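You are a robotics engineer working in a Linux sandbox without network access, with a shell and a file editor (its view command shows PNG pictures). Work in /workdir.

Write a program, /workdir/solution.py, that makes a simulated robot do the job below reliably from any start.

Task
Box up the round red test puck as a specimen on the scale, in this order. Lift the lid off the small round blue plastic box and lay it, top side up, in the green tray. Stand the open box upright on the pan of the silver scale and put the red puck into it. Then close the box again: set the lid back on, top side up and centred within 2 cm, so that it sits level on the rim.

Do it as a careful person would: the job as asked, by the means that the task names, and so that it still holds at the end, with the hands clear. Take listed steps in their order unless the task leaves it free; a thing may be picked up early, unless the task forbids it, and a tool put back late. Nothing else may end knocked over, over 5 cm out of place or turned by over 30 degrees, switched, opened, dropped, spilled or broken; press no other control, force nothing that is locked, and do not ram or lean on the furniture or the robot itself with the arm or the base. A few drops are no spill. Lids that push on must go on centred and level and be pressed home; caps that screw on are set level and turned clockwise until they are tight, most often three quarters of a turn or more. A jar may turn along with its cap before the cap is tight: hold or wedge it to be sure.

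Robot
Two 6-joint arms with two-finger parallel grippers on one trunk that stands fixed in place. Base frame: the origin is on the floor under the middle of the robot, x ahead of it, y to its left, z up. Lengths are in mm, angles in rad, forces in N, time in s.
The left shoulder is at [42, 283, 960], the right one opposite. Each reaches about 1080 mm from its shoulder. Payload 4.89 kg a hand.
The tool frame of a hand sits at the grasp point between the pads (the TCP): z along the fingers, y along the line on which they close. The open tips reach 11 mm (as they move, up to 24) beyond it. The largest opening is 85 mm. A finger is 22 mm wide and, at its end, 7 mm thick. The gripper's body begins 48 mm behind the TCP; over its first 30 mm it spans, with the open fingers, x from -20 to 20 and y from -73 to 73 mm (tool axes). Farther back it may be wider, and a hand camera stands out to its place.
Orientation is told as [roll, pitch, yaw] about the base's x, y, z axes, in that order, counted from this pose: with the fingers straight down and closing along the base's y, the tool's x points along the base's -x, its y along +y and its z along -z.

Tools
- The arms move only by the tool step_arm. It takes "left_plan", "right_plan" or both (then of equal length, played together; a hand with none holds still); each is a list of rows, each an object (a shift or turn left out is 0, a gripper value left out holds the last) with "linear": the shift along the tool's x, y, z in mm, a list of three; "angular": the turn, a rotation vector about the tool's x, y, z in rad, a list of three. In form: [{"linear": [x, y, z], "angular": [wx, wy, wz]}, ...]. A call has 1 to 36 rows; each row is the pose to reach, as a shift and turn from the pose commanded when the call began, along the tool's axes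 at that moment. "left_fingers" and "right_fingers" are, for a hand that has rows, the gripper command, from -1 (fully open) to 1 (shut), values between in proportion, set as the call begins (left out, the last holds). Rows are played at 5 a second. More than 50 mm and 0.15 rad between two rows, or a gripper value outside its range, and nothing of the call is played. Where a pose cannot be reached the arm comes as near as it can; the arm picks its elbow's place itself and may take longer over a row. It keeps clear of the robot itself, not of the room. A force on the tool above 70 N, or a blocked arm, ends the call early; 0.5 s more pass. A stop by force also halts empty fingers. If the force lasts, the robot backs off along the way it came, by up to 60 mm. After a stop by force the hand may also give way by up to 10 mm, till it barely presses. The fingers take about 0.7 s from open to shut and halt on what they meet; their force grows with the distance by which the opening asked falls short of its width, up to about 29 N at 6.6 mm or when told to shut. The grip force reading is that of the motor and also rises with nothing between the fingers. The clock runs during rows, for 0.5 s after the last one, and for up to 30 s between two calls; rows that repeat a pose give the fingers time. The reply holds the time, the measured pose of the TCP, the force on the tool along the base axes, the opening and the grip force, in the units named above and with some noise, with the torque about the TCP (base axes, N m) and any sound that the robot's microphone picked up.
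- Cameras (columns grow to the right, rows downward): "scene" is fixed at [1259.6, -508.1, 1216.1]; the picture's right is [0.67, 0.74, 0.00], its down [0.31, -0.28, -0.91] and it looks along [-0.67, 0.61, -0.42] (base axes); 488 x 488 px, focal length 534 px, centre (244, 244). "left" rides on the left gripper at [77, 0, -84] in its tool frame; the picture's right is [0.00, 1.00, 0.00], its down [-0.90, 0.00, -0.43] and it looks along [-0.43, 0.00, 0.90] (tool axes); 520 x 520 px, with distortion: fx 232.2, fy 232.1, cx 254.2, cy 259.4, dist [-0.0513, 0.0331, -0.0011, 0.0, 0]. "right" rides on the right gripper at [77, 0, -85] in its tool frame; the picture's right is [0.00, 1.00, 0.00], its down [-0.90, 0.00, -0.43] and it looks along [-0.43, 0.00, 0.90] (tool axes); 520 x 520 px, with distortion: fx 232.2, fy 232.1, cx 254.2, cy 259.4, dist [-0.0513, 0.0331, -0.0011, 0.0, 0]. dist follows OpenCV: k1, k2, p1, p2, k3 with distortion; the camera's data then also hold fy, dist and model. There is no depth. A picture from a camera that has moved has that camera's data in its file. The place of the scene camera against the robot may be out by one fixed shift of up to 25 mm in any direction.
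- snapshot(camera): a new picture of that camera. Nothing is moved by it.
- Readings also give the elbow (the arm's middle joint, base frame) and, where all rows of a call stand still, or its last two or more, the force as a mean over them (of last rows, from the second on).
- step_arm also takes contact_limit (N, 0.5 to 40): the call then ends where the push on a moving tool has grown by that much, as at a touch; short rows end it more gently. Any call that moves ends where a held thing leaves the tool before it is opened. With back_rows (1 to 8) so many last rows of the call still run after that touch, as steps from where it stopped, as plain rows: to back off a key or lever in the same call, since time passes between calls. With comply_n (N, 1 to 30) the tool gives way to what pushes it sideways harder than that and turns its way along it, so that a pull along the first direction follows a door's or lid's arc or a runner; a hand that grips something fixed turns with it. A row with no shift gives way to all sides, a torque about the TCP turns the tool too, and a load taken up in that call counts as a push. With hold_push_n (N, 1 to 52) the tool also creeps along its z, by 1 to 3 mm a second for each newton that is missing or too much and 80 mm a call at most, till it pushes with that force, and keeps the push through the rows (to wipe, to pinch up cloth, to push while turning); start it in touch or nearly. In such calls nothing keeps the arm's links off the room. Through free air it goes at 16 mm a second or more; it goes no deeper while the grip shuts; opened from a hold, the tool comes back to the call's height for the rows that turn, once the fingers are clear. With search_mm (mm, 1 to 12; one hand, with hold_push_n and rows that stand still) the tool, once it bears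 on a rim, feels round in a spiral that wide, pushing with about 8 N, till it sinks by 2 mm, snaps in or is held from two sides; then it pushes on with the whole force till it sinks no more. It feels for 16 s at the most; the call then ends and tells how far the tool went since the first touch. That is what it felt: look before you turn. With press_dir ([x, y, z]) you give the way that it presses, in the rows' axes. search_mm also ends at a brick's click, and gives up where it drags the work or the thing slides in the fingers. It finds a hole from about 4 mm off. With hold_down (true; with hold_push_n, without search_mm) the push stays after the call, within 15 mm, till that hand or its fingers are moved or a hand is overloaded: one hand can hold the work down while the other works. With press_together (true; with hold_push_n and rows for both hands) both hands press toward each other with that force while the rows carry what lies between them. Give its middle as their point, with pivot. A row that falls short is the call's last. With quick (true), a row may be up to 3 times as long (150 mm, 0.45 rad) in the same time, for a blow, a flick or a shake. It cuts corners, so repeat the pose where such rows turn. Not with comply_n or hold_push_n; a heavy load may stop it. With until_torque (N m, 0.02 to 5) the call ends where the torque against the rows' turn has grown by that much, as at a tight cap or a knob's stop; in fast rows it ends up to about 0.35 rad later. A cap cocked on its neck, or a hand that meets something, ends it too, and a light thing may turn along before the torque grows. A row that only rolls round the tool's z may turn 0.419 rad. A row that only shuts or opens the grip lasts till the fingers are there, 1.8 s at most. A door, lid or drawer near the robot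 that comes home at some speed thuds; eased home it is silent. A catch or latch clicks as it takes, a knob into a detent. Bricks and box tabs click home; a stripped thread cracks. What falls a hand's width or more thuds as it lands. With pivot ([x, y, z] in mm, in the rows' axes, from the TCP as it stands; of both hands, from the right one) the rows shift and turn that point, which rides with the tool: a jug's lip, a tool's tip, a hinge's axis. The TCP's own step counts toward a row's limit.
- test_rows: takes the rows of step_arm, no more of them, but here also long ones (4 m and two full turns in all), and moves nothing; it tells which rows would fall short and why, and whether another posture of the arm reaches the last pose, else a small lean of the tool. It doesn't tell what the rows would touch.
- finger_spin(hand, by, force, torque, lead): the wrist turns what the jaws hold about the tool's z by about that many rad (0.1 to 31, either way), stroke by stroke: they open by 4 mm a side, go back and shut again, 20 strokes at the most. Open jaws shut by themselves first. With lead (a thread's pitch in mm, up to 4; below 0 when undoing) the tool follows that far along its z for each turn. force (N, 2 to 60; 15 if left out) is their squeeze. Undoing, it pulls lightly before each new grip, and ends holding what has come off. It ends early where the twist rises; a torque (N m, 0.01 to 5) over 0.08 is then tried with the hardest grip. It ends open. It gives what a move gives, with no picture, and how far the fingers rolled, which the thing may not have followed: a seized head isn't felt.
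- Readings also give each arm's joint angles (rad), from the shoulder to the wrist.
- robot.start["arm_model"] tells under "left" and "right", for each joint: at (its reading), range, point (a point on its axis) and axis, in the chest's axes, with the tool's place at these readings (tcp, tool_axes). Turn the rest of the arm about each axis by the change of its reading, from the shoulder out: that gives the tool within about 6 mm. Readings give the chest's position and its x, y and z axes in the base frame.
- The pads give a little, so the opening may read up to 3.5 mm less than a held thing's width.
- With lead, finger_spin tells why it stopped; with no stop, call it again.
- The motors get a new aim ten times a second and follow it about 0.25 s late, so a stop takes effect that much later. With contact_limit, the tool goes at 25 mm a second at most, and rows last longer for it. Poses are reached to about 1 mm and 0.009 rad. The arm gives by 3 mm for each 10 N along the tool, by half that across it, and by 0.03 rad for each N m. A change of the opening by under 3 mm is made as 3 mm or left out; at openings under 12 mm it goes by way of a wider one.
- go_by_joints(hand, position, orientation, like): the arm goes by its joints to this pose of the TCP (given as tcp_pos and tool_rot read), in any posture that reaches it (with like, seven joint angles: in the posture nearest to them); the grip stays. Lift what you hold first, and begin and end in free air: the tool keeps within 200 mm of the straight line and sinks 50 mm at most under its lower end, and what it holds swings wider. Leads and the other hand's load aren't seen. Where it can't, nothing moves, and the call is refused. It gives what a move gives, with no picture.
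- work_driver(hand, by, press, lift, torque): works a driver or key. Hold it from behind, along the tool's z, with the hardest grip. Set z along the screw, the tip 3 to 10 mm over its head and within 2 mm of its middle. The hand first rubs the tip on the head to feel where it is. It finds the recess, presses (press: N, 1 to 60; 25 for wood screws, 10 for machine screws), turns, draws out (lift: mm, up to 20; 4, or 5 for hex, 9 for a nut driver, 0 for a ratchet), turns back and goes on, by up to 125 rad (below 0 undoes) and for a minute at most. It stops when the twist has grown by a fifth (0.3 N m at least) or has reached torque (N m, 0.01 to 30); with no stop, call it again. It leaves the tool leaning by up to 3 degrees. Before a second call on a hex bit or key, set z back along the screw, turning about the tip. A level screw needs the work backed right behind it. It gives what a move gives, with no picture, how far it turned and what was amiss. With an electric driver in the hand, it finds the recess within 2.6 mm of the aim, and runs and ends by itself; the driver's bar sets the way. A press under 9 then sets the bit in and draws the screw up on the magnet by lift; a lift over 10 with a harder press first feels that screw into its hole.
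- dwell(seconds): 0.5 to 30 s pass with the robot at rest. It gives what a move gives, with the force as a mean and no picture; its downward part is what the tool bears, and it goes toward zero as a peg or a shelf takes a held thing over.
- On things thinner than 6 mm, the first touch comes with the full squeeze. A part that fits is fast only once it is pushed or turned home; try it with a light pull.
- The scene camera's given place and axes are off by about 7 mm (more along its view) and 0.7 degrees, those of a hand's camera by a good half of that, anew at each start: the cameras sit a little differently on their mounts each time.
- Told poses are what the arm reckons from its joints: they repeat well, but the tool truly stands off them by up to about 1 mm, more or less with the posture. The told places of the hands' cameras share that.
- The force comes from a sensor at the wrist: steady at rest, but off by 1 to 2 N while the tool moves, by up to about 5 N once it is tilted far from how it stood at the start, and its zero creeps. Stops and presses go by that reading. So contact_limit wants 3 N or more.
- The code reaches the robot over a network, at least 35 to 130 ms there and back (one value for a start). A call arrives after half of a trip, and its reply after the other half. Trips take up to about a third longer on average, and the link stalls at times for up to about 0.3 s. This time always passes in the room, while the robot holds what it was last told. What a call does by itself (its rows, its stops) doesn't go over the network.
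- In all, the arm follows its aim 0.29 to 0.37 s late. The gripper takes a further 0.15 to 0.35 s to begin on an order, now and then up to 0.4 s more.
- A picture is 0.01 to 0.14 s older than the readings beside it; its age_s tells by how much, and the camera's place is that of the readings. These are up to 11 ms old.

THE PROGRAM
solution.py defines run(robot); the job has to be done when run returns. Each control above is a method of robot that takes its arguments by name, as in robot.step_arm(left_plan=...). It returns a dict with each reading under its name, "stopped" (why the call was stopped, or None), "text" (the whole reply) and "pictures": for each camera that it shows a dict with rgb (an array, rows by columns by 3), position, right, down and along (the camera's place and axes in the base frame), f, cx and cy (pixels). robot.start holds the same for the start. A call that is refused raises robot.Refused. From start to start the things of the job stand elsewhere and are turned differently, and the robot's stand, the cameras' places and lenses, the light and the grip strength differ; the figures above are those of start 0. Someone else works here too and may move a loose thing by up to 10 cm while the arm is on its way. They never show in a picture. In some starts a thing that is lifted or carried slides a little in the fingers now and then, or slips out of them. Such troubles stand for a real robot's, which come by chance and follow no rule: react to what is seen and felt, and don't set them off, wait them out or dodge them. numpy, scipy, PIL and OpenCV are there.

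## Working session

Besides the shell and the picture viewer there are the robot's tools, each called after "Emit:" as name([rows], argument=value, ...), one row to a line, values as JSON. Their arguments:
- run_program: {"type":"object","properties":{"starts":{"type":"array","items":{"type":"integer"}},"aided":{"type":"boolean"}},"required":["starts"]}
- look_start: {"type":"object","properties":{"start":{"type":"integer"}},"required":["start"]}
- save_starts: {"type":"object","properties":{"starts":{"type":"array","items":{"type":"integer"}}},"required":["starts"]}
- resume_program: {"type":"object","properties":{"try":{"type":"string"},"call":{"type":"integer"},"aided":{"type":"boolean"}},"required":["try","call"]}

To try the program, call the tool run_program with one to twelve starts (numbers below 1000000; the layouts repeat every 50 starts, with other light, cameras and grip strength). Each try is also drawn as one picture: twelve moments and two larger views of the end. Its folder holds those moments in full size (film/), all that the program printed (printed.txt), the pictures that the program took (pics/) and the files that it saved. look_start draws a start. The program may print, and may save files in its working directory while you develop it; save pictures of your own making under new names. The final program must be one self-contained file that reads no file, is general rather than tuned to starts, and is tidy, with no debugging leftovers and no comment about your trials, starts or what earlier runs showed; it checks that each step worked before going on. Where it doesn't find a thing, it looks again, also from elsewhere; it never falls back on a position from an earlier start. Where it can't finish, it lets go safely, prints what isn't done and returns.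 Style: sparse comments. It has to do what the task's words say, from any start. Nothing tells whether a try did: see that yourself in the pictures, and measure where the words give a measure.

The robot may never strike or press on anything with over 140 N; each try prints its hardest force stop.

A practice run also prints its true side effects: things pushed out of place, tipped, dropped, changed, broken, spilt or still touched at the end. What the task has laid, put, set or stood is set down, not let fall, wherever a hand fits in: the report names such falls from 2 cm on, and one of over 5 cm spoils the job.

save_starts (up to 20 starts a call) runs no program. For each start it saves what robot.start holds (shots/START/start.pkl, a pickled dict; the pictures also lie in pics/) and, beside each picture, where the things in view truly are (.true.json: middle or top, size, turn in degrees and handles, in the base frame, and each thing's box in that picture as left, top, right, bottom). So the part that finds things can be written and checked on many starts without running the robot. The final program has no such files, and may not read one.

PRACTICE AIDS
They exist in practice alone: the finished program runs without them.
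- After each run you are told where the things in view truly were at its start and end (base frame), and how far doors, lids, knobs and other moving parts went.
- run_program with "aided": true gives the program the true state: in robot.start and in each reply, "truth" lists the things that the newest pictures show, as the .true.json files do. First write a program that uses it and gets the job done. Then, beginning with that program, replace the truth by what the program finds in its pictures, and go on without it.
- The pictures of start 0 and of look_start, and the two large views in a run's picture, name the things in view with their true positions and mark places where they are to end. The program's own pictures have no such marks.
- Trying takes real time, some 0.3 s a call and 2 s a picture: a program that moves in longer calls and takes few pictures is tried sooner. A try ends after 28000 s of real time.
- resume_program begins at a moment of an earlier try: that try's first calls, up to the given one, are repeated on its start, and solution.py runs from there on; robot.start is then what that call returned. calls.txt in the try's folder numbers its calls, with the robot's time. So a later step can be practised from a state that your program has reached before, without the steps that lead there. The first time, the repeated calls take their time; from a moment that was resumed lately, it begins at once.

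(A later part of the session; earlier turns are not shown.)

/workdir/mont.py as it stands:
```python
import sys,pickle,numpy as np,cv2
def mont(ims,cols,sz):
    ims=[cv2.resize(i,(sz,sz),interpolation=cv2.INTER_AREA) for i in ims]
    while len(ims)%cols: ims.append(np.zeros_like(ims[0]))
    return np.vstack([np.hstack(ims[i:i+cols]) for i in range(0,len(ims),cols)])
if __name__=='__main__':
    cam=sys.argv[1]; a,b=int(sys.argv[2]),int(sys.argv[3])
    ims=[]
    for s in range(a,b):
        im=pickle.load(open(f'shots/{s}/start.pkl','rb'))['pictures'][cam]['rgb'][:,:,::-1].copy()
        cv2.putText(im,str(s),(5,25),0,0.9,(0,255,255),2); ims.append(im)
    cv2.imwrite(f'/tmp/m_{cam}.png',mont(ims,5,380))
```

```bash
cd /workdir; cat src/p3_job.py; cat src/x_debug.py
```

```text
# ---------------------------------------------------------------- the job

@dataclass(eq=False)
class Site:
    """Where a thing is put: over the origin of a marker, with its underside at the height rest."""
    name: str
    marker: Shape
    rest: float
    tolerance: float


IN_TRAY = Site("in the tray", TRAY, FLOOR, 32.0)
ON_PAN = Site("on the pan", SCALE, SCALE.height, 32.0)
IN_BOX = Site("in the box", BOX, FLOOR, 8.0)
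ON_BOX = Site("on the box", BOX, BOX.height, 7.0)
ON_TABLE = Site("on the table", BARE_SPOT, 0.0, 40.0)

CARRY_HEIGHT, LOOK_HEIGHT, SEARCH_HEIGHT = 58.0, 190.0, 290.0    # over the table
TRAY_GAP = 78.0
SHALLOW_GRIP = 8.0      # the fingers don't fit into the box beside the puck, so they take it by its top
CAMERA_CORNERS = block((60, 105), (-28, 28), (-72,))
ROUNDS = 18


def grip_depth(shape, site):
    """How far below the thing's top the lowest corner of a fingertip goes."""
    return SHALLOW_GRIP if site is IN_BOX else min(shape.height - 1.8, 22.0)


def leans(shape, site):
    """The leans of the hand that leave the pads enough hold on the thing, least first."""
    steps = [a for a in np.radians(np.arange(4, 37, 4)) if grip_depth(shape, site) - 11 * np.sin(a) > 5.5]
    return [0.0] + [sign * a for a in steps for sign in (1, -1)]


def grasp_stance(shape, pose, site, yaw, lean):
    """The stance that takes the thing by its sides, leaning by so much against the thing's axis."""
    axis = pose.axes[:, 2]
    slope = np.arctan2(-axis @ heading(yaw), axis[2])
    depth = grip_depth(shape, site) - 11 * abs(np.sin(lean))
    forward = np.cos(slope) * heading(yaw) + np.sin(slope) * UP
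    tips = Stance(pose.at + (shape.height - depth) * axis + depth / 2 * np.tan(lean) * forward, yaw, slope + lean)
    return tips.moved(-finger_reach(2 * shape.radius) * tips.tool.axes[:, 2])


def release_stance(grip, point, yaw):
    """The stance that holds a load upright with its underside at the point."""
    stance = Stance(point, yaw, np.arctan2(-grip.axes[0, 2], -grip.axes[2, 2]))
    return stance.moved(-stance.tool.axes @ grip.at)


def scene_view(pictures):
    return View(pictures["scene"], gains=white_balance(pictures["scene"]))


class Job:
    def __init__(self, robot):
        self.robot = robot
        self.arms = [Arm(robot, "left"), Arm(robot, "right")]
        self.working = None
        self.table = None
        self.where = {}
        self.views = []
        self.spot_arms = self.arms
        self.lid_was_laid = self.puck_inside = False

    # -- looking

    def look(self, arm, picture=None):
        self.views = self.views[:2] + self.views[2:][-5:] + [arm.look(picture)]
        return self.views[-1]

    def engage(self, arm):
        """Give this arm the table; the other one waits by its shoulder."""
        if self.working is not arm:
            self.park(next(other for other in self.arms if other is not arm))
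            self.working = arm

    def park(self, arm):
        self.rise(arm, LOOK_HEIGHT)
        spot = arm.base + [400, 0, 110]
        if np.linalg.norm(arm.tool.at - spot) > 30:
            arm.go(Stance(spot, arm.bearing(spot)))

    def rise(self, arm, height):
        """Straight up till the fingers are over all low things, then on as the reach allows."""
        for z in (min(height, 85.0), height):
            if self.table is not None and arm.tool.at[2] < self.table + z - 10:
                arm.go(arm.drawn_in(arm.stance.at_height(self.table + z)))

    def overlook(self, arm, point, height=LOOK_HEIGHT, twist=0.0):
        """A view of the point from well above."""
        self.engage(arm)
        self.rise(arm, 130.0 if apart(arm.tool.at, point) > 150 else 85.0)
        yaw = arm.bearing(point) + twist
        stance = Stance(point, yaw).at_height(self.table + height)
        if apart(arm.drawn_in(stance).at, point) > 80 and not arm.load and not twist:
            stance.lean = 0.3
        arm.go(arm.drawn_in(stance))
        return self.look(arm)

    def search_views(self, near=None):
        """Ever more views: from over the last known place, from the fixed camera, from all round."""
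        if near is not None:
            arm = min(self.arms, key=lambda a: apart(a.base, near) - 100 * (a is self.working))
            yield self.overlook(arm, near, SEARCH_HEIGHT, 0.8)
        yield scene_view(self.robot.snapshot(camera="scene")["pictures"])
        for arm in self.arms:
            self.engage(arm)
            self.rise(arm, LOOK_HEIGHT)
            z = arm.tool.at[2] if self.table is None else self.table + SEARCH_HEIGHT
            for inward, distance in ((0, 480), (0.8, 480), (0.7, 760), (0.35, 760), (0, 760)):
                spot = arm.base + distance * heading(-np.sign(arm.base[1]) * inward)
                arm.go(arm.drawn_in(Stance(spot, arm.bearing(spot)).at_height(z)))
                yield self.look(arm)

    def survey(self):
        """Find the table's height and the things, first in the pictures of the start."""
        pictures = self.robot.start["pictures"]
        views = [self.look(arm, pictures[arm.side]) for arm in self.arms] + [scene_view(pictures)]
        self.measure_table(views)
        if self.table is None and not any(self.measure_table([view]) for view in self.search_views()):
            raise Trouble("nothing of the job is in sight")
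        for shape in (CLOSED_BOX, TRAY, SCALE, PUCK):
            poses = [self.seen_in(view, shape) for view in views]
            for pose in filter(None, poses[:2]):
                pose.score += 0.2       # the hands' cameras are the more exact
            self.where[shape] = best(poses) or self.search(shape)

    def measure_table(self, views):
        """The things' sizes in the pictures tell how far away they are."""
        starts = self.arms[0].base[2] - np.array([80, 160, 240, 320])
        poses = [best(detect(view, shape, z, rise=80) for z in starts)
                 for view, shape in product(views, (CLOSED_BOX, TRAY, PUCK))]
        heights = [p.at[2] for p in poses if p and p.score > 0.7]
        self.table = float(np.median(heights)) if heights else None
        return bool(heights)

    def seen_in(self, view, shape, near=None, within=230.0):
        """The shape's pose in this view, upright on one of the known levels unless it clearly isn't."""
        if shape is SCALE:
            return detect_scale(view, self.table, *((near, within) if near is not None else ((700, 0), 600)))
        if shape in (TRAY, CLOSED_BOX):
            return detect(view, shape, self.table, near, within, rise=12)
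        rises = [0, SCALE.height] + [BOX.height, SCALE.height + BOX.height] * (shape is LID)
        poses = []
        for z in self.table + np.array(rises):
            pose = detect(view, shape, z, near, within)
            if pose and z == self.table and self.in_tray(pose.at):
                pose = fit(view, shape, Pose(pose.at + FLOOR * UP))
            if pose:
                poses.append((pose.score + (0.25 if abs(self.support(shape, pose.at) - z) < 4 else 0.1), pose))
        if near is not None and max((merit for merit, _ in poses), default=0) < 1.05:
            for z in self.table + np.array(rises):
                pose = detect(view, shape, z, near, within, rise=20, tilt=(0.4, 0.4))
                poses += [(pose.score, pose)] if pose else []
        return max(poses, key=lambda p: p[0], default=(0, None))[1]

    def in_tray(self, point):
        return TRAY in self.where and (np.abs(self.where[TRAY].to_local(point)[:2]) < TRAY_INSIDE).all()

    def support(self, shape, point):
        """The height of the known thing that an upright shape would rest on at this point."""
        box, scale = self.where.get(BOX), self.where.get(SCALE)
        if shape is LID and box and apart(point, box.at) < BOX.radius:
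            return box.at[2] + BOX.height
        if scale and (np.abs(scale.to_local(point)[:2] + [PAN_SHIFT, 0]) < np.divide(SCALE_SIZE, 2)).all():
            return self.table + SCALE.height
        return self.table + FLOOR * self.in_tray(point)

    def search(self, shape):
        last = self.where.get(shape)
        for view in self.search_views(last.at if last else None):
            pose = self.seen_in(view, shape)
            if pose:
                return pose
        raise Trouble(f"the {shape.name} is nowhere to be seen")

    def inspect(self, arm, shape):
        """Look at a thing from above and note where it is; search for it if it has gone."""
        for twist in (0.0, 0.0, -0.7, 0.7):
            expected = self.where[shape].at
            pose = self.seen_in(self.overlook(arm, expected, twist=twist), shape, expected)
            self.where[shape] = pose or self.search(shape)
            if pose and apart(pose.at, expected) < 70:
                return
        raise Trouble(f"no good view of the {shape.name}")

    def find_closed_box(self, arm):
        """A close view of the closed box fixes the table's height."""
        self.inspect(arm, CLOSED_BOX)
        box = self.where[CLOSED_BOX]
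        arm.go(arm.drawn_in(Stance(box.at + 105 * UP, arm.bearing(box.at))))
        box = detect(self.look(arm), CLOSED_BOX, box.at[2], box.at, 230, rise=12)
        if box is None or box.score < 0.7 or arm.mount.score == 0 or apart(box.at, arm.tool.at) > 120:
            raise Trouble("no good close view of the closed box")
        self.table = box.at[2]
        self.where.update({BOX: box, LID: Pose(box.at + BOX.height * UP)})
        del self.where[CLOSED_BOX]

    # -- planning

    def aim(self, site):
        """Where the underside of the thing is to go."""
        point = self.where[site.marker].at.copy()
        if site.marker is not BOX:
            point[2] = self.table
        if site is ON_PAN:      # a far pan is used on its near side
            arm = min(self.arms, key=lambda a: apart(a.base, point))
            over = Stance(point + 110 * UP, arm.bearing(point))
            point -= heading(over.yaw) * min(apart(arm.drawn_in(over).at, point), 20.0)
        return point + site.rest * UP

    def crowding(self, stance, gap, shape):
        """A cost for the parts of the hand that aren't known to be in free space."""
        tip, y = finger_reach(gap), gap / 2
        fingers = np.vstack([block((-11, 0, 11), (y + 8,), (tip,)), block((-8, 8), (y + 12,), (tip - 10,)),
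                             block((-10, 10), (y + 20,), (tip - 33,))])
        body = np.vstack([block((-25, 0, 25), (y + 40,), (-50, -78)), CAMERA_CORNERS])
        fingers, body = (stance.tool.to_world(np.vstack([part, part * [1, -1, 1]])) for part in (fingers, body))
        points = np.vstack([fingers, body])
        low = points[:, 2] < self.table + 55
        free = np.zeros(len(points), bool)
        for view in self.views:
            seen = view.read(view.tabletop, points) > 0.3
            free |= seen if view is self.views[-1] else seen & ~low
        cost = 0.12 * np.sum(~free[:len(fingers)]) + 0.4 * np.sum(~free[len(fingers):])
        tray = self.where[TRAY]
        near_tray = points[points[:, 2] < self.table + TRAY.height + 4]
        if len(near_tray):
            outside = (np.abs(tray.to_local(near_tray)[:, :2]) - TRAY_INSIDE).max(axis=1)
            cost += 0.5 * max(outside.max() + 6 if self.in_tray(stance.at) else 12 - outside.min(), 0)
        for other in {LID, BOX, PUCK} - {shape}:
            pose = self.where[other]
            beside = points[points[:, 2] < pose.at[2] + other.height + 4]
            if len(beside) and apart(pose.at, stance.at) > 25:
                cost += 0.5 * max(other.radius + 8 - apart(beside, pose.at).min(), 0)
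        return cost

    def carry_stance(self, stance, grip):
        """The stance over this one that keeps the load's underside clear of all low things."""
        return stance.moved(max(self.table + CARRY_HEIGHT - stance.tool.to_world(grip.at)[2], 14.0) * UP)

    def yaws(self, arm, point):
        return arm.bearing(point) + np.radians(np.arange(-160, 161, 8))

    def best_grasp(self, arm, shape, site, lean):
        pose = self.where[shape]
        yaws = self.yaws(arm, pose.at)
        if pose.tilt > 0.05:        # the pads must close along its level diameter
            yaws = np.arctan2(pose.axes[1, 2], pose.axes[0, 2]) + np.array([0, np.pi])
        options = []
        for yaw in yaws:
            grasp = grasp_stance(shape, pose, site, yaw, lean)
            if arm.reaches(grasp) and arm.reaches(grasp.moved(CARRY_HEIGHT * UP), 8.0):
                cost = self.crowding(grasp, self.opening(shape, pose.at), shape) + 0.5 * abs(arm.twist(grasp))
                options.append((cost, grasp))
        return min(options, key=lambda o: o[0], default=None)

    def best_release(self, arm, shape, site, grip, twist):
        point, options = self.aim(site), []
        for yaw in self.yaws(arm, point):
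            release = release_stance(grip, point, yaw)
            hover = self.hover(release, grip, site)
            if arm.reaches(release) and arm.reaches(hover, 8.0):
                cost = 0.5 * abs(arm.twist(release) - twist) + 0.3 * abs(arm.twist(release))
                cost += 1.0 * (not arm.reaches(self.peek(hover, site), 6.0)) + 3.0 * (not arm.reaches(hover, 18.0))
                if site.marker is not BOX and site is not ON_PAN:
                    cost += self.crowding(release, self.opening(shape, point), shape)
                options.append((cost, release))
        return min(options, key=lambda o: o[0], default=None)

    def hover(self, release, grip, site):
        return self.carry_stance(release.moved(BOX.height * UP * (site is IN_BOX)), grip)

    @staticmethod
    def peek(hover, site):
        """The stance from which the camera sees the site past the load."""
        return hover.moved(heading(hover.yaw) * (0.0 if site is ON_PAN else 45.0))

    def opening(self, shape, point):
        return min(TRAY_GAP if self.in_tray(point) else OPEN_GAP, 2 * shape.radius + 22)

    def plan(self, shape, site, arms):
        """The arm and grasp that bring the thing to the site with the least lean and crowding, or None."""
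        plans = []
        for arm in arms:
            found = 0
            for lean in leans(shape, site):
                pick = self.best_grasp(arm, shape, site, lean)
                if pick:
                    cost, grasp = pick
                    grip = grasp.tool.relative(self.where[shape])
                    put = (0.0,) if site is ON_TABLE else self.best_release(arm, shape, site, grip, arm.twist(grasp))
                    if put:
                        plans.append((cost + put[0] + 14 * abs(lean) + 1.5 * (arm is not self.working), arm, grasp))
                        found += 1
                if found == 3 or (found and not lean):
                    break
        return min(plans, key=lambda p: p[0])[1:] if plans else None

    def route(self, shape, site, arms):
        """A direct plan or, where no arm reaches both ends, one that sets the thing down between the arms."""
        for stop in (site, ON_TABLE):
            plan = self.plan(shape, stop, arms)
            if plan:
                return (*plan, stop)
        raise Trouble(f"the {shape.name} is out of reach")

    def bare_spot(self, views, wish, arms, shape):
        """The place nearest the wish that these arms reach and that is seen to be bare table."""
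        ticks = np.arange(-400, 401, 20)
        spots = block(ticks, ticks, (0,)) + [wish[0], wish[1], self.table]
        disc = np.vstack([ring(r, 0, 16) for r in (10, 30, 48, BARE_SPOT.radius)])
        bare = np.zeros((len(spots), len(disc)), bool)
        for view in views:
            bare |= view.read(view.tabletop, spots[:, None] + disc) > 0.55
        spots = spots[bare.mean(axis=1) > 0.95]
        for other in {LID, BOX, PUCK, TRAY, SCALE} - {shape}:
            spots = spots[apart(spots, self.where[other].at) > other.radius + 85]
        for spot in spots[np.argsort(apart(spots, wish))]:
            if all(arm.reaches(Stance(spot + 110 * UP, arm.bearing(spot))) for arm in arms):
                return Pose(spot)
        return None

    # -- handling

    def pick(self, arm, shape, site, grasp):
        slope = grasp_stance(shape, self.where[shape], site, grasp.yaw, 0.0).lean
        yaw, lean = grasp.yaw, grasp.lean - slope
        above = grasp.moved(CARRY_HEIGHT * UP)
        if abs(arm.twist(grasp) - arm.twist(arm.stance)) > 0.7:      # turn while still high up
            arm.go(arm.drawn_in(above.at_height(arm.tool.at[2])))
        arm.go(above)
        expected = self.where[shape]
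        pose = self.seen_in(self.look(arm), shape, expected.at)
        if pose is None:
            raise Trouble(f"the {shape.name} isn't where it was")
        self.where[shape] = pose
        if np.linalg.norm(pose.at - expected.at) > 15 or abs(pose.tilt - expected.tilt) > 0.15:
            raise Trouble(f"the {shape.name} has moved")
        grasp = grasp_stance(shape, pose, site, yaw, lean)
        if self.opening(shape, pose.at) < OPEN_GAP:
            arm.set_gap(self.opening(shape, pose.at))
        arm.go(grasp.at_height(self.table + TRAY.height + 32) if grasp.at[2] < self.table + 60 else grasp.moved(14 * UP))
        if arm.feel(grasp) and arm.tool.at[2] > grasp.at[2] + 2:
            raise Trouble(f"the fingers met something on the way to the {shape.name}")
        seen = fit(self.look(arm), shape, pose)
        if seen.score < 0.45 or apart(seen.at, pose.at) > 5:
            raise Trouble(f"the {shape.name} isn't between the fingers")
        arm.set_gap(0)
        if not arm.holds(shape):
            raise Trouble(f"the fingers didn't get the {shape.name}")
        arm.load, arm.grip = shape, arm.tool.relative(seen)
        arm.grip.at[1] = 0
        arm.go(self.carry_stance(arm.stance, arm.grip), 12.0)
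        self.look(arm)

    def sight(self, view, site, arm):
        """The pose of a site's marker in a view that the load partly blocks, or None."""
        marker, last = site.marker, self.where[site.marker]
        if site is ON_TABLE:
            return self.bare_spot([view], last.at, self.spot_arms, arm.load)
        if site is ON_PAN:
            return last if scale_stands(view, last) else self.seen_in(view, SCALE, last.at)
        pose = fit(view, marker, last, least=0.4)
        return pose if pose.score > 0.7 else self.seen_in(view, marker, last.at)

    def line_up(self, arm, site):
        """Carry the load over the site as it is now seen; returns the stance that puts it down there."""
        shape = arm.load
        for _ in range(5):
            put = self.best_release(arm, shape, site, arm.grip, arm.twist(arm.stance))
            if put is None:
                raise Trouble(f"this grip doesn't get the {shape.name} {site.name}")
            release, expected = put[1], self.where[site.marker]
            arm.go(arm.drawn_in(self.peek(self.hover(release, arm.grip, site), site)))
            pose = self.sight(self.look(arm), site, arm)
            if pose is None:
                high = self.overlook(arm, expected.at)
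                pose = self.sight(high, site, arm) if site is ON_TABLE else self.seen_in(high, site.marker, expected.at)
                if pose is None:
                    raise Trouble(f"the {site.marker.name} isn't where it was")
                self.where[site.marker] = pose
                continue
            self.where[site.marker] = pose
            if site.marker is BOX and not self.placed(BOX, ON_PAN):
                raise Trouble("the box has left the pan")
            if apart(pose.at, expected.at) > 25 or abs(wrapped(2 * (pose.yaw - expected.yaw))) > 0.2 and site is IN_TRAY:
                continue
            if site is not ON_PAN:
                arm.go(self.hover(release_stance(arm.grip, self.aim(site), release.yaw), arm.grip, site))
                view = self.look(arm)
                if site is not ON_TABLE:
                    again = fit(view, site.marker, pose, least=0.2)
                    if again.score < 0.4 or apart(again.at, pose.at) > 5:
                        continue
            return release_stance(arm.grip, self.aim(site), release.yaw)
        raise Trouble(f"can't line the {shape.name} up {site.name}")

    def put(self, arm, site):
        shape, release = arm.load, self.line_up(arm, site)
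        arm.go(self.hover(release, arm.grip, site), 10.0)
        if site is IN_BOX:      # down till the fingertips are on the rim
            lowest = release.tool.to_world(hand_parts(arm.gap)[0])[:, 2].min()
            release = release.moved(max(self.where[BOX].at[2] + BOX.height - lowest, 0.0) * UP)
        touched = arm.feel(release.moved(4 * UP)) or arm.feel(release.moved(-5 * UP), 1.5)
        if not touched or arm.tool.at[2] > release.at[2] + 4:
            raise Trouble(f"the {shape.name} didn't come down {site.name} as it should")
        self.let_go(arm)
        self.where[shape] = Pose(self.aim(site))

    def let_go(self, arm):
        shape, arm.load = arm.load, None
        self.where[shape] = arm.tool.carrying(arm.grip)
        arm.set_gap(self.opening(shape, self.where[shape].at))
        arm.go(arm.drawn_in(arm.stance.moved(45 * UP)), 12.0)
        if arm.gap < OPEN_GAP - 2:
            arm.set_gap(OPEN_GAP)

    def set_aside(self, arm, wish, arms):
        self.spot_arms = arms
        spot = self.bare_spot(self.views, wish, arms, arm.load)
        if spot is None:
            raise Trouble("no free spot on the table")
        self.where[BARE_SPOT] = spot
        self.put(arm, ON_TABLE)

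    def placed(self, shape, site):
        pose, marker = self.where[shape], self.where[site.marker]
        level = (marker.at[2] if site.marker is BOX else self.table) + site.rest
        return apart(pose.at, marker.at) < site.tolerance and abs(pose.at[2] - level) < 5 and pose.tilt < 0.1

    def check(self, arm, shape, site):
        """See from above what has become of the thing that was just put down."""
        if site is IN_BOX:
            self.puck_in_box(arm)
        elif site is ON_BOX:
            self.check_closed(arm)
        elif site is not ON_TABLE:
            self.inspect(arm, shape)
            marker = self.seen_in(self.views[-1], site.marker, self.where[site.marker].at)
            if marker:
                self.where[site.marker] = marker
            else:
                self.inspect(arm, site.marker)
            self.lid_was_laid |= site is IN_TRAY and self.placed(LID, IN_TRAY)

    def puck_in_box(self, arm):
        """It is in if its red fills the box and hides none of the rim."""
        self.inspect(arm, BOX)
        box, view = self.where[BOX], self.views[-1]
        top, rim = (view.read(view.masks["red"], box.to_world(points)).mean()
                    for points in (ring(15, FLOOR + PUCK.height), ring(BOX.radius, BOX.height)))
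        self.puck_inside = top > 0.7 and rim < 0.06
        return self.puck_inside

    def check_closed(self, arm):
        """From a slant both the lid and the wall of the box under it show."""
        point, stance = self.where[BOX].at, arm.stance
        arm.go(arm.drawn_in(Stance(point + 125 * UP - 55 * heading(stance.yaw), stance.yaw, stance.lean)))
        view = self.look(arm)
        lid = self.seen_in(view, LID, point)
        if lid is None:
            self.inspect(arm, LID)
            return
        self.where[LID] = lid
        view.hide(LID.parts, lid)
        box = fit(view, BOX, self.where[BOX], least=0.25)
        if box.score > 0.5:
            self.where[BOX] = box
        elif not self.placed(LID, ON_BOX):
            self.where[BOX] = self.seen_in(view, BOX, point) or self.where[BOX]

    def transfer(self, shape, site):
        if site in (IN_TRAY, ON_PAN):
            self.inspect(self.nearest_arm(site.marker), site.marker)
        if CLOSED_BOX in self.where:
            self.find_closed_box(self.nearest_arm(CLOSED_BOX))
        arm = self.route(shape, site, self.arms)[0]
        if site is IN_BOX and apart(self.where[PUCK].at, self.where[BOX].at) < 120 and self.puck_in_box(arm):
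            return
        self.inspect(arm, shape)
        choice, grasp, stop = self.route(shape, site, self.arms)
        if choice is not arm:
            arm = choice
            self.inspect(arm, shape)
            _, grasp, stop = self.route(shape, site, [arm])
        self.pick(arm, shape, stop, grasp)
        if stop is ON_TABLE:
            self.set_aside(arm, self.aim(site), self.arms)
        else:
            self.put(arm, stop)
        self.check(arm, shape, stop)

    def nearest_arm(self, shape):
        return min(self.arms, key=lambda a: apart(a.base, self.where[shape].at) - 150 * (a is self.working))

    def recover(self):
        """Get both hands empty, open and clear; a load is set down, not dropped."""
        for arm in self.arms:
            if arm.load:
                arm.reading = self.robot.dwell(seconds=0.5)
            if arm.load and arm.holds(arm.load):
                try:
                    self.rise(arm, 85.0)
                    self.set_aside(arm, arm.tool.at, [arm])
                except Trouble:
                    if arm.load and arm.holds(arm.load):
                        arm.feel(arm.stance.at_height(self.table + 15))
                        self.let_go(arm)
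            if arm.load:
                self.where[arm.load] = Pose(arm.tool.at * [1, 1, 0] + self.table * UP)
                arm.load = None
            if arm.gap < 45:
                self.rise(arm, 85.0)
            elif arm.gap < TRAY_GAP - 2:
                arm.set_gap(TRAY_GAP)
            self.rise(arm, 85.0)
            if arm.gap < OPEN_GAP - 2:
                arm.set_gap(OPEN_GAP)

    def steps_left(self):
        steps = [(LID, IN_TRAY), (BOX, ON_PAN), (PUCK, IN_BOX), (LID, ON_BOX)]
        if not self.lid_was_laid:
            return steps
        done = [True, self.placed(BOX, ON_PAN), self.puck_inside, self.placed(LID, ON_BOX)]
        covered = apart(self.where[LID].at, self.where[BOX].at) < BOX.radius + LID.radius - 5
        if covered and not all(done[:3]):
            done[0] = done[3] = False
        return [step for step, finished in zip(steps, done) if not finished]

    def work(self):
        self.survey()
        for _ in range(ROUNDS):
            if not self.steps_left():
                break
            try:
                self.transfer(*self.steps_left()[0])
            except (Trouble, self.robot.Refused) as trouble:
                print(f"Trying again: {trouble}.")
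                self.recover()


def run(robot):
    job = Job(robot)
    try:
        job.work()
    except (Trouble, robot.Refused) as trouble:
        print(f"Giving up: {trouble}.")
    try:
        job.recover()
        for arm in job.arms:
            job.park(arm)
    except (Trouble, robot.Refused) as trouble:
        print(f"The hands may not be clear: {trouble}.")
    left = [f"{shape.name} {site.name}" for shape, site in job.steps_left()]
    print("Not done: " + ", ".join(left) + "." if left else "Done: the puck is boxed up on the scale.")


def _debug():
    import time
    def fmt(p):
        return None if p is None else '%s tilt %.2f s %.2f' % (p.at.round(1), p.tilt, p.score)
    log = open('log.txt', 'w')
    def say(*a): print(*a, file=log, flush=True)
    def wrap(cls, name, show):
        f = getattr(cls, name)
        def g(self, *a, **k):
            r = f(self, *a, **k)
            show(self, r, *a, **k)
            return r
        setattr(cls, name, g)
    def head(cls, name):
        f = getattr(cls, name)
        def g(self, *a, **k):
            say('>>', name, *[getattr(x, 'name', None) or getattr(x, 'side', '') for x in a])
            try:
                return f(self, *a, **k)
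            except Trouble as e:
                say('!! ', name, e)
                raise
        setattr(cls, name, g)
    n = [0]
    wrap(Arm, '__init__', lambda a, r, *x: say('told', a.side, a.told_mount.at.round(2)))
    def s_play(a, r, poses, **o):
        rd = a.reading; st = a.stance
        say('    %s t%.1f -> %s yaw %.2f lean %.2f err %s gap %.1f F %s %s %s' % (a.side[0], rd['t'], st.at.round(1), st.yaw, st.lean, (st.at - poses[-1].at).round(1), a.gap, rd[a.side + '_wrist_force'], o or '', (r or '')[:110]))
        for k in rd:
            if 'sound' in k or 'hear' in k: say('      SOUND', k, rd[k])
    wrap(Arm, 'play', s_play)
    def s_look(a, r, pic=None):
        n[0] += 1
        say('  look', n[0], a.side, 'mount %s %.2f' % (a.mount.at.round(1), a.mount.score), a.load and ('grip %s lean %.3f s %.2f' % (a.grip.at.round(1), np.arctan2(-a.grip.axes[0, 2], -a.grip.axes[2, 2]), a.grip.score)) or '')
    wrap(Arm, 'look', s_look)
    wrap(Job, 'seen_in', lambda j, r, v, s, *a, **k: say('  seen', s.name, fmt(r)))
    wrap(Job, 'sight', lambda j, r, v, s, *a, **k: say('  sight', s.name, fmt(r)))
    wrap(Job, 'measure_table', lambda j, r, *a: say('  table', j.table))
    wrap(Job, 'find_closed_box', lambda j, r, *a: say('  table', j.table, fmt(j.where[BOX])))
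    wrap(Job, 'check_closed', lambda j, r, *a: say('  closed', fmt(j.where[LID]), fmt(j.where[BOX])))
    wrap(Job, 'route', lambda j, r, *a: say('  route', r[0].side, 'twist %.2f lean %.2f' % (r[0].twist(r[1]), r[1].lean), r[2].name))
    for name in ('transfer', 'pick', 'put', 'check', 'recover', 'search', 'set_aside'):
        head(Job, name)
    f0 = globals()['fit']
    def f1(view, shape, pose, *a, **k):
        import sys
        r = f0(view, shape, pose, *a, **k)
        c = sys._getframe(1).f_code.co_name
        if c in ('pick', 'line_up', 'check_closed', 'sight', 'check'): say('  fit', c, shape.name, fmt(r))
        return r
    globals()['fit'] = f1


_debug()
```

```bash
cd /workdir; cat off.py lg.sh lk.py t7.py; ls runs; ls shots | head -50; cat dev.py | head -40
```

```text
"""offline helpers: views of a try's pictures with the calibrated mount"""
import json, glob, os, re, numpy as np, cv2, importlib.util
def load():
    src=''.join(open(f'/workdir/src/{n}.py').read() for n in ('p1_vision','p2_arm','p3_job'))
    import types,sys
    m=types.ModuleType('sol'); sys.modules['sol']=m; exec(compile(src,'sol','exec'),m.__dict__); return m
S=load()
def pic(run,name):
    j=json.load(open(f'/workdir/runs/{run}/pics/{name}.json'))
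    j['rgb']=cv2.imread(f'/workdir/runs/{run}/pics/{name}.png')[:,:,::-1].copy()
    return j
def looks(run):
    """list of dict(name, side, mount, stance, gap, grip) for each look in the log"""
    names=['000_left','000_right']+[os.path.basename(f)[:-4] for f in sorted(glob.glob(f'/workdir/runs/{run}/pics/*.png')) if not os.path.basename(f).startswith('000') and 'scene' not in f]
    out=[]; last={}
    for line in open(f'/workdir/runs/{run}/log.txt'):
        m=re.match(r'\s+([lr]) t([\d.]+) -> \[(.*?)\] yaw (\S+) lean (\S+).* gap (\S+)',line)
        if m: last[m[1]]=float(m[6])
        m=re.match(r'\s+look (\d+) (\w+) mount \[(.*?)\] (\S+)(.*)',line)
        if m:
            g=re.search(r'grip \[(.*?)\] lean (\S+)',m[5])
            out.append(dict(n=int(m[1]),name=names[int(m[1])-1],side=m[2],mount=np.array(m[3].split(),float),gap=last.get(m[2][0],85.),grip=g and (np.array(g[1].split(),float),float(g[2]))))
    return out
def told_mount(run,side):
    s=int(re.search(r'start(\d+)',run)[1])
    t=open(f'/workdir/runs/{run}/calls.txt').read()
    return None
def view(run,n,hide=True):
    L=looks(run)[n-1]; p=pic(run,L['name']); cam=S.told_camera(p)
    p0=pic(run,'000_'+L['side']); c0=S.told_camera(p0)
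    R0=np.diag([-1.,1,-1]); A=R0.T@c0.axes
    told=np.array(TOLD(run,L['side'],c0))
    tool=S.Pose(cam.at-cam.axes@A.T@told, cam.axes@A.T)
    mount=S.Pose(L['mount'],A)
    v=S.View(p,tool.carrying(mount),S.white_balance(p0))
    if hide: v.hide(S.hand_parts(L['gap']),tool)
    return v,tool,mount,p,L
def TOLD(run,side,c0):
    import pickle
    s=int(re.search(r'start(\d+)',run)[1])
    f=f'/workdir/shots/{s}/start.pkl'
    if os.path.exists(f):
        st=pickle.load(open(f,'rb')); return np.diag([-1.,1,-1])@(c0.at-np.array(st[side+'_tcp_pos']))
    for line in open(f'/workdir/runs/{run}/log.txt'):
        m=re.match(r'told '+side+r' \[(.*?)\]',line)
        if m: return np.array(m[1].split(),float)
def draw(v,shape,pose,im=None,col=(0,255,255),k=2):
    if im is None: im=cv2.resize(v.rgb[:,:,::-1].clip(0,255).astype(np.uint8),None,fx=k,fy=k,interpolation=cv2.INTER_CUBIC)
    pts,_=S.outline(v,shape,pose)
    for q in v.project(pts): cv2.circle(im,tuple(((q+0.5)*k-0.5).round().astype(int).tolist()),1,col,-1)
    return im
#!/bin/sh
# lg.sh DIR FROMPATTERN N : compact log
sed -e 's/ mount \[[^]]*\] [0-9.]*//' -e 's/; the commanded pose.*//' -e 's/stopped in row \([0-9]*\) ([a-z]* hand):/STOP \1/' -e "s/{'contact_limit': 4.5}/FEEL/" -e "s/{'[a-z]*_fingers': [-0-9.e]*}/FING/" -e 's/ err \[[^]]*\]//' -e 's/the force on the tool changed by as much as was asked/touch/' -e 's/  */ /g' runs/$1/log.txt | awk -v p="$2" -v n="${3:-1000}" 'f||index($0,p){f=1; if(c++<n) print}'
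"""lk.py COLS SIZE run:n[:crop] ...  montage of looks"""
import sys
from off import *
from mont import mont
ims=[]
for a in sys.argv[3:]:
    f=a.split(':'); L=looks(f[0])[int(f[1])-1]
    im=cv2.imread(f'runs/{f[0]}/pics/{L["name"]}.png')
    if len(f)>2:
        h=int(f[2]); y=int(f[3]) if len(f)>3 else 270
        im=cv2.resize(im[y-h:y+h,254-h:254+h],(520,520),interpolation=cv2.INTER_CUBIC)
    cv2.putText(im,a,(5,20),0,0.6,(0,255,255),1); ims.append(im)
cv2.imwrite('/tmp/a.png',mont(ims,int(sys.argv[1]),int(sys.argv[2])))
from dev import *
import solution as S, time
class Rb:
    class Refused(Exception): pass
ims=[]
for s in range(40):
    r=Rb();r.start=start(s);T=truth(s);t0=time.time()
    j=S.Job(r);j.search=lambda sh:None
    j.survey();line=f'{s} table {j.table:.0f} mounts {j.arms[0].mount.score:.2f} {j.arms[1].mount.score:.2f}'
    for sp,n in ((S.CLOSED_BOX,'round tin'),(S.PUCK,'test puck'),(S.TRAY,'parts tray'),(S.SCALE,'parts scale pan')):
        c=[t for t in json.load(open(f'shots/{s}/pics/000_scene.true.json'))['things'] if t['name']==n and (n!='parts tray' or t['centre'][0]<800)][0]
        p=j.where[sp];c=c.get('centre') or c['top']
        line+=f' | {sp.name} '+(f'{np.hypot(*(p.at[:2]-c[:2])):3.0f} {p.score:.2f}' if p else 'NONE')
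    print(line,'%.1fs'%(time.time()-t0))
    if s in (1,7,8,14,17,3):
        for v in j.views: ims.append(np.hstack([v.rgb[:,:,::-1].astype(np.uint8)]));ims.append(cv2.cvtColor(np.clip(v.tabletop*200,0,255).astype(np.uint8),cv2.COLOR_GRAY2BGR))
cv2.imwrite('/tmp/a.png',mont(ims,6,320))
003_start0
004_start1
004_start14
004_start18
004_start8
005_start1
006_start0
006_start16
006_start17
006_start2
006_start3
006_start4
006_start5
006_start6
007_start10
007_start11
007_start12
007_start13
007_start14
007_start15
007_start16
007_start17
007_start18
007_start7
007_start8
007_start9
0
1
10
11
12
13
14
15
16
17
18
19
2
20
21
22
23
24
25
26
27
28
29
3
30
31
32
33
34
35
36
37
38
39
4
5
6
7
8
9
import numpy as np, cv2, pickle, json
from scipy.spatial.transform import Rotation as Rot
from tab import truth
from mont import mont
R0=np.diag([-1.,1,-1])
def start(s): return pickle.load(open(f'/workdir/shots/{s}/start.pkl','rb'))
def proj(pic,P):
    A=np.array([pic['right'],pic['down'],pic['along']]); q=(np.atleast_2d(P)-pic['position'])@A.T
    K=np.array([[pic['f'],0,pic['cx']],[0,pic.get('fy',pic['f']),pic['cy']],[0,0,1.]])
    return cv2.projectPoints(q,np.zeros(3),np.zeros(3),K,np.array(pic.get('dist',np.zeros(5)),float))[0][:,0]
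```

```bash
cd /workdir; cat runs/007_start12/log.txt | head -120; cat runs/007_start12/printed.txt | head; ls runs/007_start12 runs/007_start12/pics | head -30
```

```text
told left [ 76.13  -0.3  -84.25]
told right [ 77.    0.2 -84.9]
  look 1 left mount [ 75.6   0.9 -87.5] 1.00 
  look 2 right mount [ 78.   -1.2 -90.2] 1.00 
  table 762.5971134601673
  seen closed box [756.9 -92.  758.6] tilt 0.00 s 0.94
  seen closed box [756.5 -93.5 761.8] tilt 0.00 s 1.00
  seen closed box [747.  -85.1 778.8] tilt 0.00 s 0.96
  seen tray [ 561.1 -100.8  759.3] tilt 0.00 s 0.94
  seen tray [ 560.6 -100.4  762.9] tilt 0.00 s 0.86
  seen tray [ 545.  -101.3  775.2] tilt 0.00 s 0.94
  seen scale [780.3 201.2 762.6] tilt 0.00 s 0.78
  seen scale [784.8 193.9 762.6] tilt 0.00 s 0.78
  seen scale [771.9 186.9 762.6] tilt 0.00 s 0.77
  seen puck None
  seen puck [ 910.8 -191.4  762.6] tilt 0.00 s 1.00
  seen puck [ 899.3 -230.1  762.6] tilt 0.00 s 0.87
>> transfer lid in the tray
    l t8.3 -> [ 459.6  420.4 1070.2] yaw 0.34 lean 0.00 err [-0.3  0.4  0.2] gap 85.2 F [-0.2, 0.7, 0.3]  
    r t10.4 -> [ 561.  -100.8  952.8] yaw 0.34 lean 0.00 err [-0.1 -0.   0.2] gap 85.2 F [-0.2, -0.6, 0.4]  
  look 3 right mount [ 78.   -1.2 -90.2] 1.00 
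  seen tray [561.3 -99.1 762.1] tilt 0.00 s 1.00
    r t12.7 -> [756.3 -94.1 953.3] yaw 0.26 lean 0.00 err [-0.2 -0.6  0.7] gap 85.2 F [-0.5, -0.2, -0.6]  
  look 4 right mount [ 78.   -1.2 -90.2] 1.00 
  seen closed box [757.2 -92.6 760.6] tilt 0.00 s 1.00
    r t14.5 -> [757.7 -92.1 864.9] yaw 0.26 lean 0.00 err [ 0.5  0.5 -0.7] gap 85.2 F [-0.2, 0.3, 0.0]  
  look 5 right mount [ 78.   -1.2 -90.2] 1.00 
  table 760.2286433889726 [757.3 -92.4 760.2] tilt 0.00 s 0.99
  route right twist 0.00 lean 0.00 in the tray
    r t16.5 -> [757.1 -92.8 950.4] yaw 0.27 lean -0.00 err [-0.2 -0.4  0.2] gap 85.2 F [-0.4, 0.4, -0.2]  
  look 6 right mount [ 78.   -1.2 -90.2] 1.00 
  seen lid [757.2 -92.7 790.2] tilt 0.00 s 0.89
  route right twist -0.00 lean 0.00 in the tray
>> pick right lid in the tray 
    r t18.3 -> [757.5 -92.8 865.6] yaw 0.27 lean -0.00 err [ 0.3 -0.1 -0.8] gap 85.2 F [-0.3, -0.5, 0.1]  
  look 7 right mount [ 78.   -1.2 -90.2] 1.00 
  seen lid [756.7 -92.7 790.2] tilt 0.00 s 0.82
    r t20.0 -> [756.4 -92.3 832.6] yaw 0.26 lean 0.00 err [-0.3  0.4  0.4] gap 85.2 F [0.1, -0.1, 0.4]  
    r t21.9 -> [756.7 -92.4 808.3] yaw 0.26 lean -0.00 err [ 0.   0.3 -0.1] gap 85.2 F [0.1, -0.1, 0.5] {'contact_limit': 4.5} 
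  look 8 right mount [ 78.   -1.2 -90.2] 1.00 
  fit pick lid [756.7 -92.4 790.2] tilt 0.00 s 0.93
    r t24.1 -> [756.7 -92.4 808.7] yaw 0.26 lean -0.00 err [0.  0.  0.4] gap 68.4 F [0.2, 0.2, 0.3] {'right_fingers': 1.0} 
    r t25.8 -> [756.8 -92.4 836.6] yaw 0.26 lean -0.00 err [ 0.1  0.  -0.1] gap 68.4 F [0.0, 0.1, -0.7]  
  look 9 right mount [ 78.   -1.2 -90.2] 1.00 grip [-0.2 -0.  19. ] lean -0.025 s 0.89
>> put right in the tray
    r t28.9 -> [ 594.3 -132.   836.8] yaw -0.77 lean -0.02 err [ 0.6 -1.2 -0.5] gap 68.4 F [0.3, -0.1, 0.0]  
  look 10 right mount [ 78.   -1.2 -90.2] 1.00 grip [-0.2 -0.1 18.8] lean -0.014 s 0.94
  fit sight tray [561.5 -99.1 762.1] tilt 0.00 s 1.00
  sight in the tray [561.5 -99.1 762.1] tilt 0.00 s 1.00
    r t30.8 -> [560.5 -99.1 837.3] yaw -0.78 lean -0.02 err [-1.1 -0.   0.3] gap 68.4 F [0.3, -0.4, 0.0]  
  look 11 right mount [ 78.   -1.2 -90.2] 1.00 grip [-0.2 -0.1 18.7] lean -0.014 s 0.93
  fit line_up tray [560.7 -99.6 762.1] tilt 0.00 s 1.00
    r t32.0 -> [561.5 -99.3 836.4] yaw -0.78 lean -0.02 err [-0.1 -0.2 -0.5] gap 68.4 F [-0.3, 0.3, -0.3]  
    r t35.1 -> [562.3 -98.6 785.4] yaw -0.78 lean -0.01 err [0.7 0.5 0.5] gap 68.4 F [-0.4, -0.2, 0.1] {'contact_limit': 4.5} 
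    r t36.7 -> [561.9 -98.9 782.8] yaw -0.77 lean -0.01 err [0.3 0.2 6.9] gap 68.4 F [0.1, 0.1, 0.9] {'contact_limit': 4.5} stopped in row 5 (right hand): the force on the tool changed by as much as was asked; the commanded pose now l
    r t38.0 -> [562.  -98.9 782.8] yaw -0.77 lean -0.01 err [0.1 0.  0. ] gap 78.5 F [-0.2, -0.1, 0.4] {'right_fingers': -0.8352941176470587} 
    r t39.9 -> [561.9 -98.8 827.4] yaw -0.77 lean -0.01 err [-0.1  0.1 -0.4] gap 78.5 F [0.1, 0.5, -0.4]  
    r t41.0 -> [561.9 -98.8 827.4] yaw -0.77 lean -0.01 err [0. 0. 0.] gap 85.2 F [-0.1, 0.1, -0.4] {'right_fingers': -1.0} 
>> check right lid in the tray
    r t42.4 -> [561.9 -99.1 845.8] yaw -0.77 lean -0.01 err [ 0.  -0.3  0.6] gap 85.2 F [0.0, 0.1, -0.2]  
    r t45.5 -> [561.3 -99.4 949.9] yaw 0.34 lean 0.00 err [-0.2 -0.3 -0.3] gap 85.2 F [0.1, 0.2, 0.2]  
  look 12 right mount [ 78.   -1.2 -90.2] 1.00 
  seen lid [562.7 -98.6 762.2] tilt 0.00 s 1.00
  seen tray [560.7 -98.9 762. ] tilt 0.00 s 1.00
>> transfer box on the pan
    r t48.7 -> [ 458.9 -419.3 1070.7] yaw -0.34 lean -0.00 err [-1.   0.7  0.7] gap 85.2 F [-0.1, 0.6, -0.3]  
    l t51.8 -> [780.8 201.4 949.3] yaw -0.12 lean -0.00 err [ 0.5  0.2 -0.9] gap 85.2 F [0.0, 1.7, 0.0]  
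  look 13 left mount [ 75.6   0.9 -87.5] 1.00 
  seen scale [786.5 199.8 760.2] tilt 0.00 s 0.90
  route left twist -0.00 lean 0.00 on the pan
    l t55.4 -> [756.8 -92.3 950.2] yaw -0.48 lean 0.00 err [-0.5  0.1 -0. ] gap 85.2 F [0.7, 1.0, -0.9]  
  look 14 left mount [ 75.6   0.9 -87.5] 1.00 
  seen box [756.  -92.2 760.2] tilt 0.00 s 0.98
  route left twist -0.00 lean -0.00 on the pan
>> pick left box on the pan 
    l t57.6 -> [757.2 -92.  844.1] yaw -0.48 lean 0.00 err [1.2 0.2 0.1] gap 85.2 F [-0.4, 1.0, 0.1]  
  look 15 left mount [ 75.6   0.9 -87.5] 1.00 
  seen box [ 805.5 -105.2  760.2] tilt 0.00 s 0.91
!!  pick the box has moved
!!  transfer the box has moved
>> recover
>> transfer box on the pan
    l t59.2 -> [756.6 -92.1 891.6] yaw -0.48 lean 0.00 err [-0.6 -0.1  1.4] gap 85.2 F [0.0, 0.5, -0.3]  
    l t61.9 -> [785.7 201.  948. ] yaw -0.11 lean -0.00 err [-0.8  1.2 -2.2] gap 85.2 F [-0.3, 0.2, -0.4]  
  look 16 left mount [ 75.6   0.9 -87.5] 1.00 
  seen scale [785.2 199.5 760.2] tilt 0.00 s 0.88
  route left twist 0.42 lean 0.07 on the pan
    l t65.4 -> [777.2 -92.3 950.7] yaw -0.47 lean -0.00 err [-1.5 -0.6  0.5] gap 85.2 F [-0.2, 0.9, -0.9]  
  look 17 left mount [ 75.6   0.9 -87.5] 1.00 
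  seen box [ 805.1 -105.   760.2] tilt 0.00 s 0.96
  route left twist 0.42 lean 0.07 on the pan
>> pick left box on the pan 
    l t67.9 -> [ 805.2 -105.3  845.6] yaw -0.05 lean 0.07 err [ 0.6 -0.3  0.8] gap 85.2 F [-0.5, 0.7, -0.3]  
  look 18 left mount [ 75.6   0.9 -87.5] 1.00 
  seen box [ 805.4 -105.8  760.2] tilt 0.00 s 0.91
    l t69.5 -> [ 805.2 -105.1  831.7] yaw -0.05 lean 0.07 err [ 0.3  0.7 -0.5] gap 85.2 F [0.0, 0.5, -0.5]  
    l t72.2 -> [ 804.5 -106.4  786.9] yaw -0.05 lean 0.07 err [-0.4 -0.6  0.1] gap 85.2 F [-0.5, 1.1, -0.2] {'contact_limit': 4.5} 
  look 19 left mount [ 75.6   0.9 -87.5] 1.00 
  fit pick box [ 805.9 -105.8  760.2] tilt 0.00 s 0.86
    l t74.4 -> [ 804.6 -106.4  787.2] yaw -0.05 lean 0.07 err [0.1 0.  0.3] gap 63.1 F [-0.1, 0.8, 2.4] {'left_fingers': 1.0} 
    l t76.5 -> [ 805.2 -105.7  844.3] yaw -0.05 lean 0.07 err [ 0.6  0.7 -0.9] gap 63.1 F [-0.6, 1.0, -1.4]  
  look 20 left mount [ 75.6   0.9 -87.5] 1.00 grip [ 0.7 -0.1 26.6] lean 0.067 s 0.88
>> put left on the pan
    l t80.3 -> [782.8 199.3 846.2] yaw 0.31 lean 0.07 err [-1.4  0.1  1.3] gap 63.1 F [-0.3, -0.1, 0.0]  
  look 21 left mount [ 75.6   0.9 -87.5] 1.00 grip [ 0.6 -0.1 26.8] lean 0.063 s 0.90
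  sight on the pan [785.2 199.5 760.2] tilt 0.00 s 0.88
    l t81.6 -> [784.2 198.9 844.6] yaw 0.31 lean 0.07 err [ 0.  -0.4 -0.5] gap 63.1 F [-0.6, 0.0, -0.1]  
    l t84.1 -> [784.2 198.8 808.9] yaw 0.30 lean 0.06 err [ 0.  -0.5 -0.2] gap 63.1 F [-0.4, -0.2, -0.4] {'contact_limit': 4.5} 
    l t85.5 -> [784.  198.8 805.6] yaw 0.30 lean 0.06 err [-0.2 -0.5  5.5] gap 63.1 F [-0.1, 0.8, 0.4] {'contact_limit': 4.5} stopped in row 4 (left hand): the force on the tool changed by as much as was asked; the commanded pose now li
    l t87.0 -> [784.  198.8 805.6] yaw 0.30 lean 0.06 err [0. 0. 0.] gap 84.8 F [0.2, 0.8, 0.2] {'left_fingers': -1.0} 
    l t88.9 -> [784.1 198.8 850.3] yaw 0.30 lean 0.06 err [ 0.1  0.  -0.3] gap 84.8 F [-0.2, 0.5, -0.1]  
>> check left box on the pan
    l t90.8 -> [784.8 200.2 950.7] yaw -0.12 lean 0.00 err [-0.4  0.7  0.5] gap 84.8 F [-0.2, 0.7, -0.1]  
  look 22 left mount [ 75.6   0.9 -87.5] 1.00 
  seen box [784.7 199.  778.2] tilt 0.00 s 0.98
  seen scale [787.4 201.6 760.2] tilt 0.00 s 0.88
>> transfer puck in the box
  route right twist -0.00 lean 0.21 in the box
    l t94.6 -> [ 460.   420.  1069.8] yaw 0.34 lean -0.00 err [ 0.1  0.  -0.2] gap 84.8 F [0.1, 0.8, -0.9]  
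    r t98.3 -> [ 910.7 -190.8  949.9] yaw 0.11 lean -0.00 err [-0.1  0.6 -0.3] gap 85.2 F [0.2, -0.3, 0.1]  
Trying again: the box has moved.
Trying again: this grip doesn't get the puck in the box.
Trying again: this grip doesn't get the puck in the box.
Trying again: this grip doesn't get the puck in the box.
Done: the puck is boxed up on the scale.
runs/007_start12:
calls.txt
film
film.png
log.txt
pics
printed.txt
solution.py

runs/007_start12/pics:
000_left.json
000_left.png
000_right.json
000_right.png
000_scene.json
000_scene.png
004_right.json
004_right.png
006_right.json
006_right.png
009_right.json
009_right.png
011_right.json
011_right.png
013_right.json
013_right.png
017_right.json
017_right.png
021_right.json
021_right.png
```

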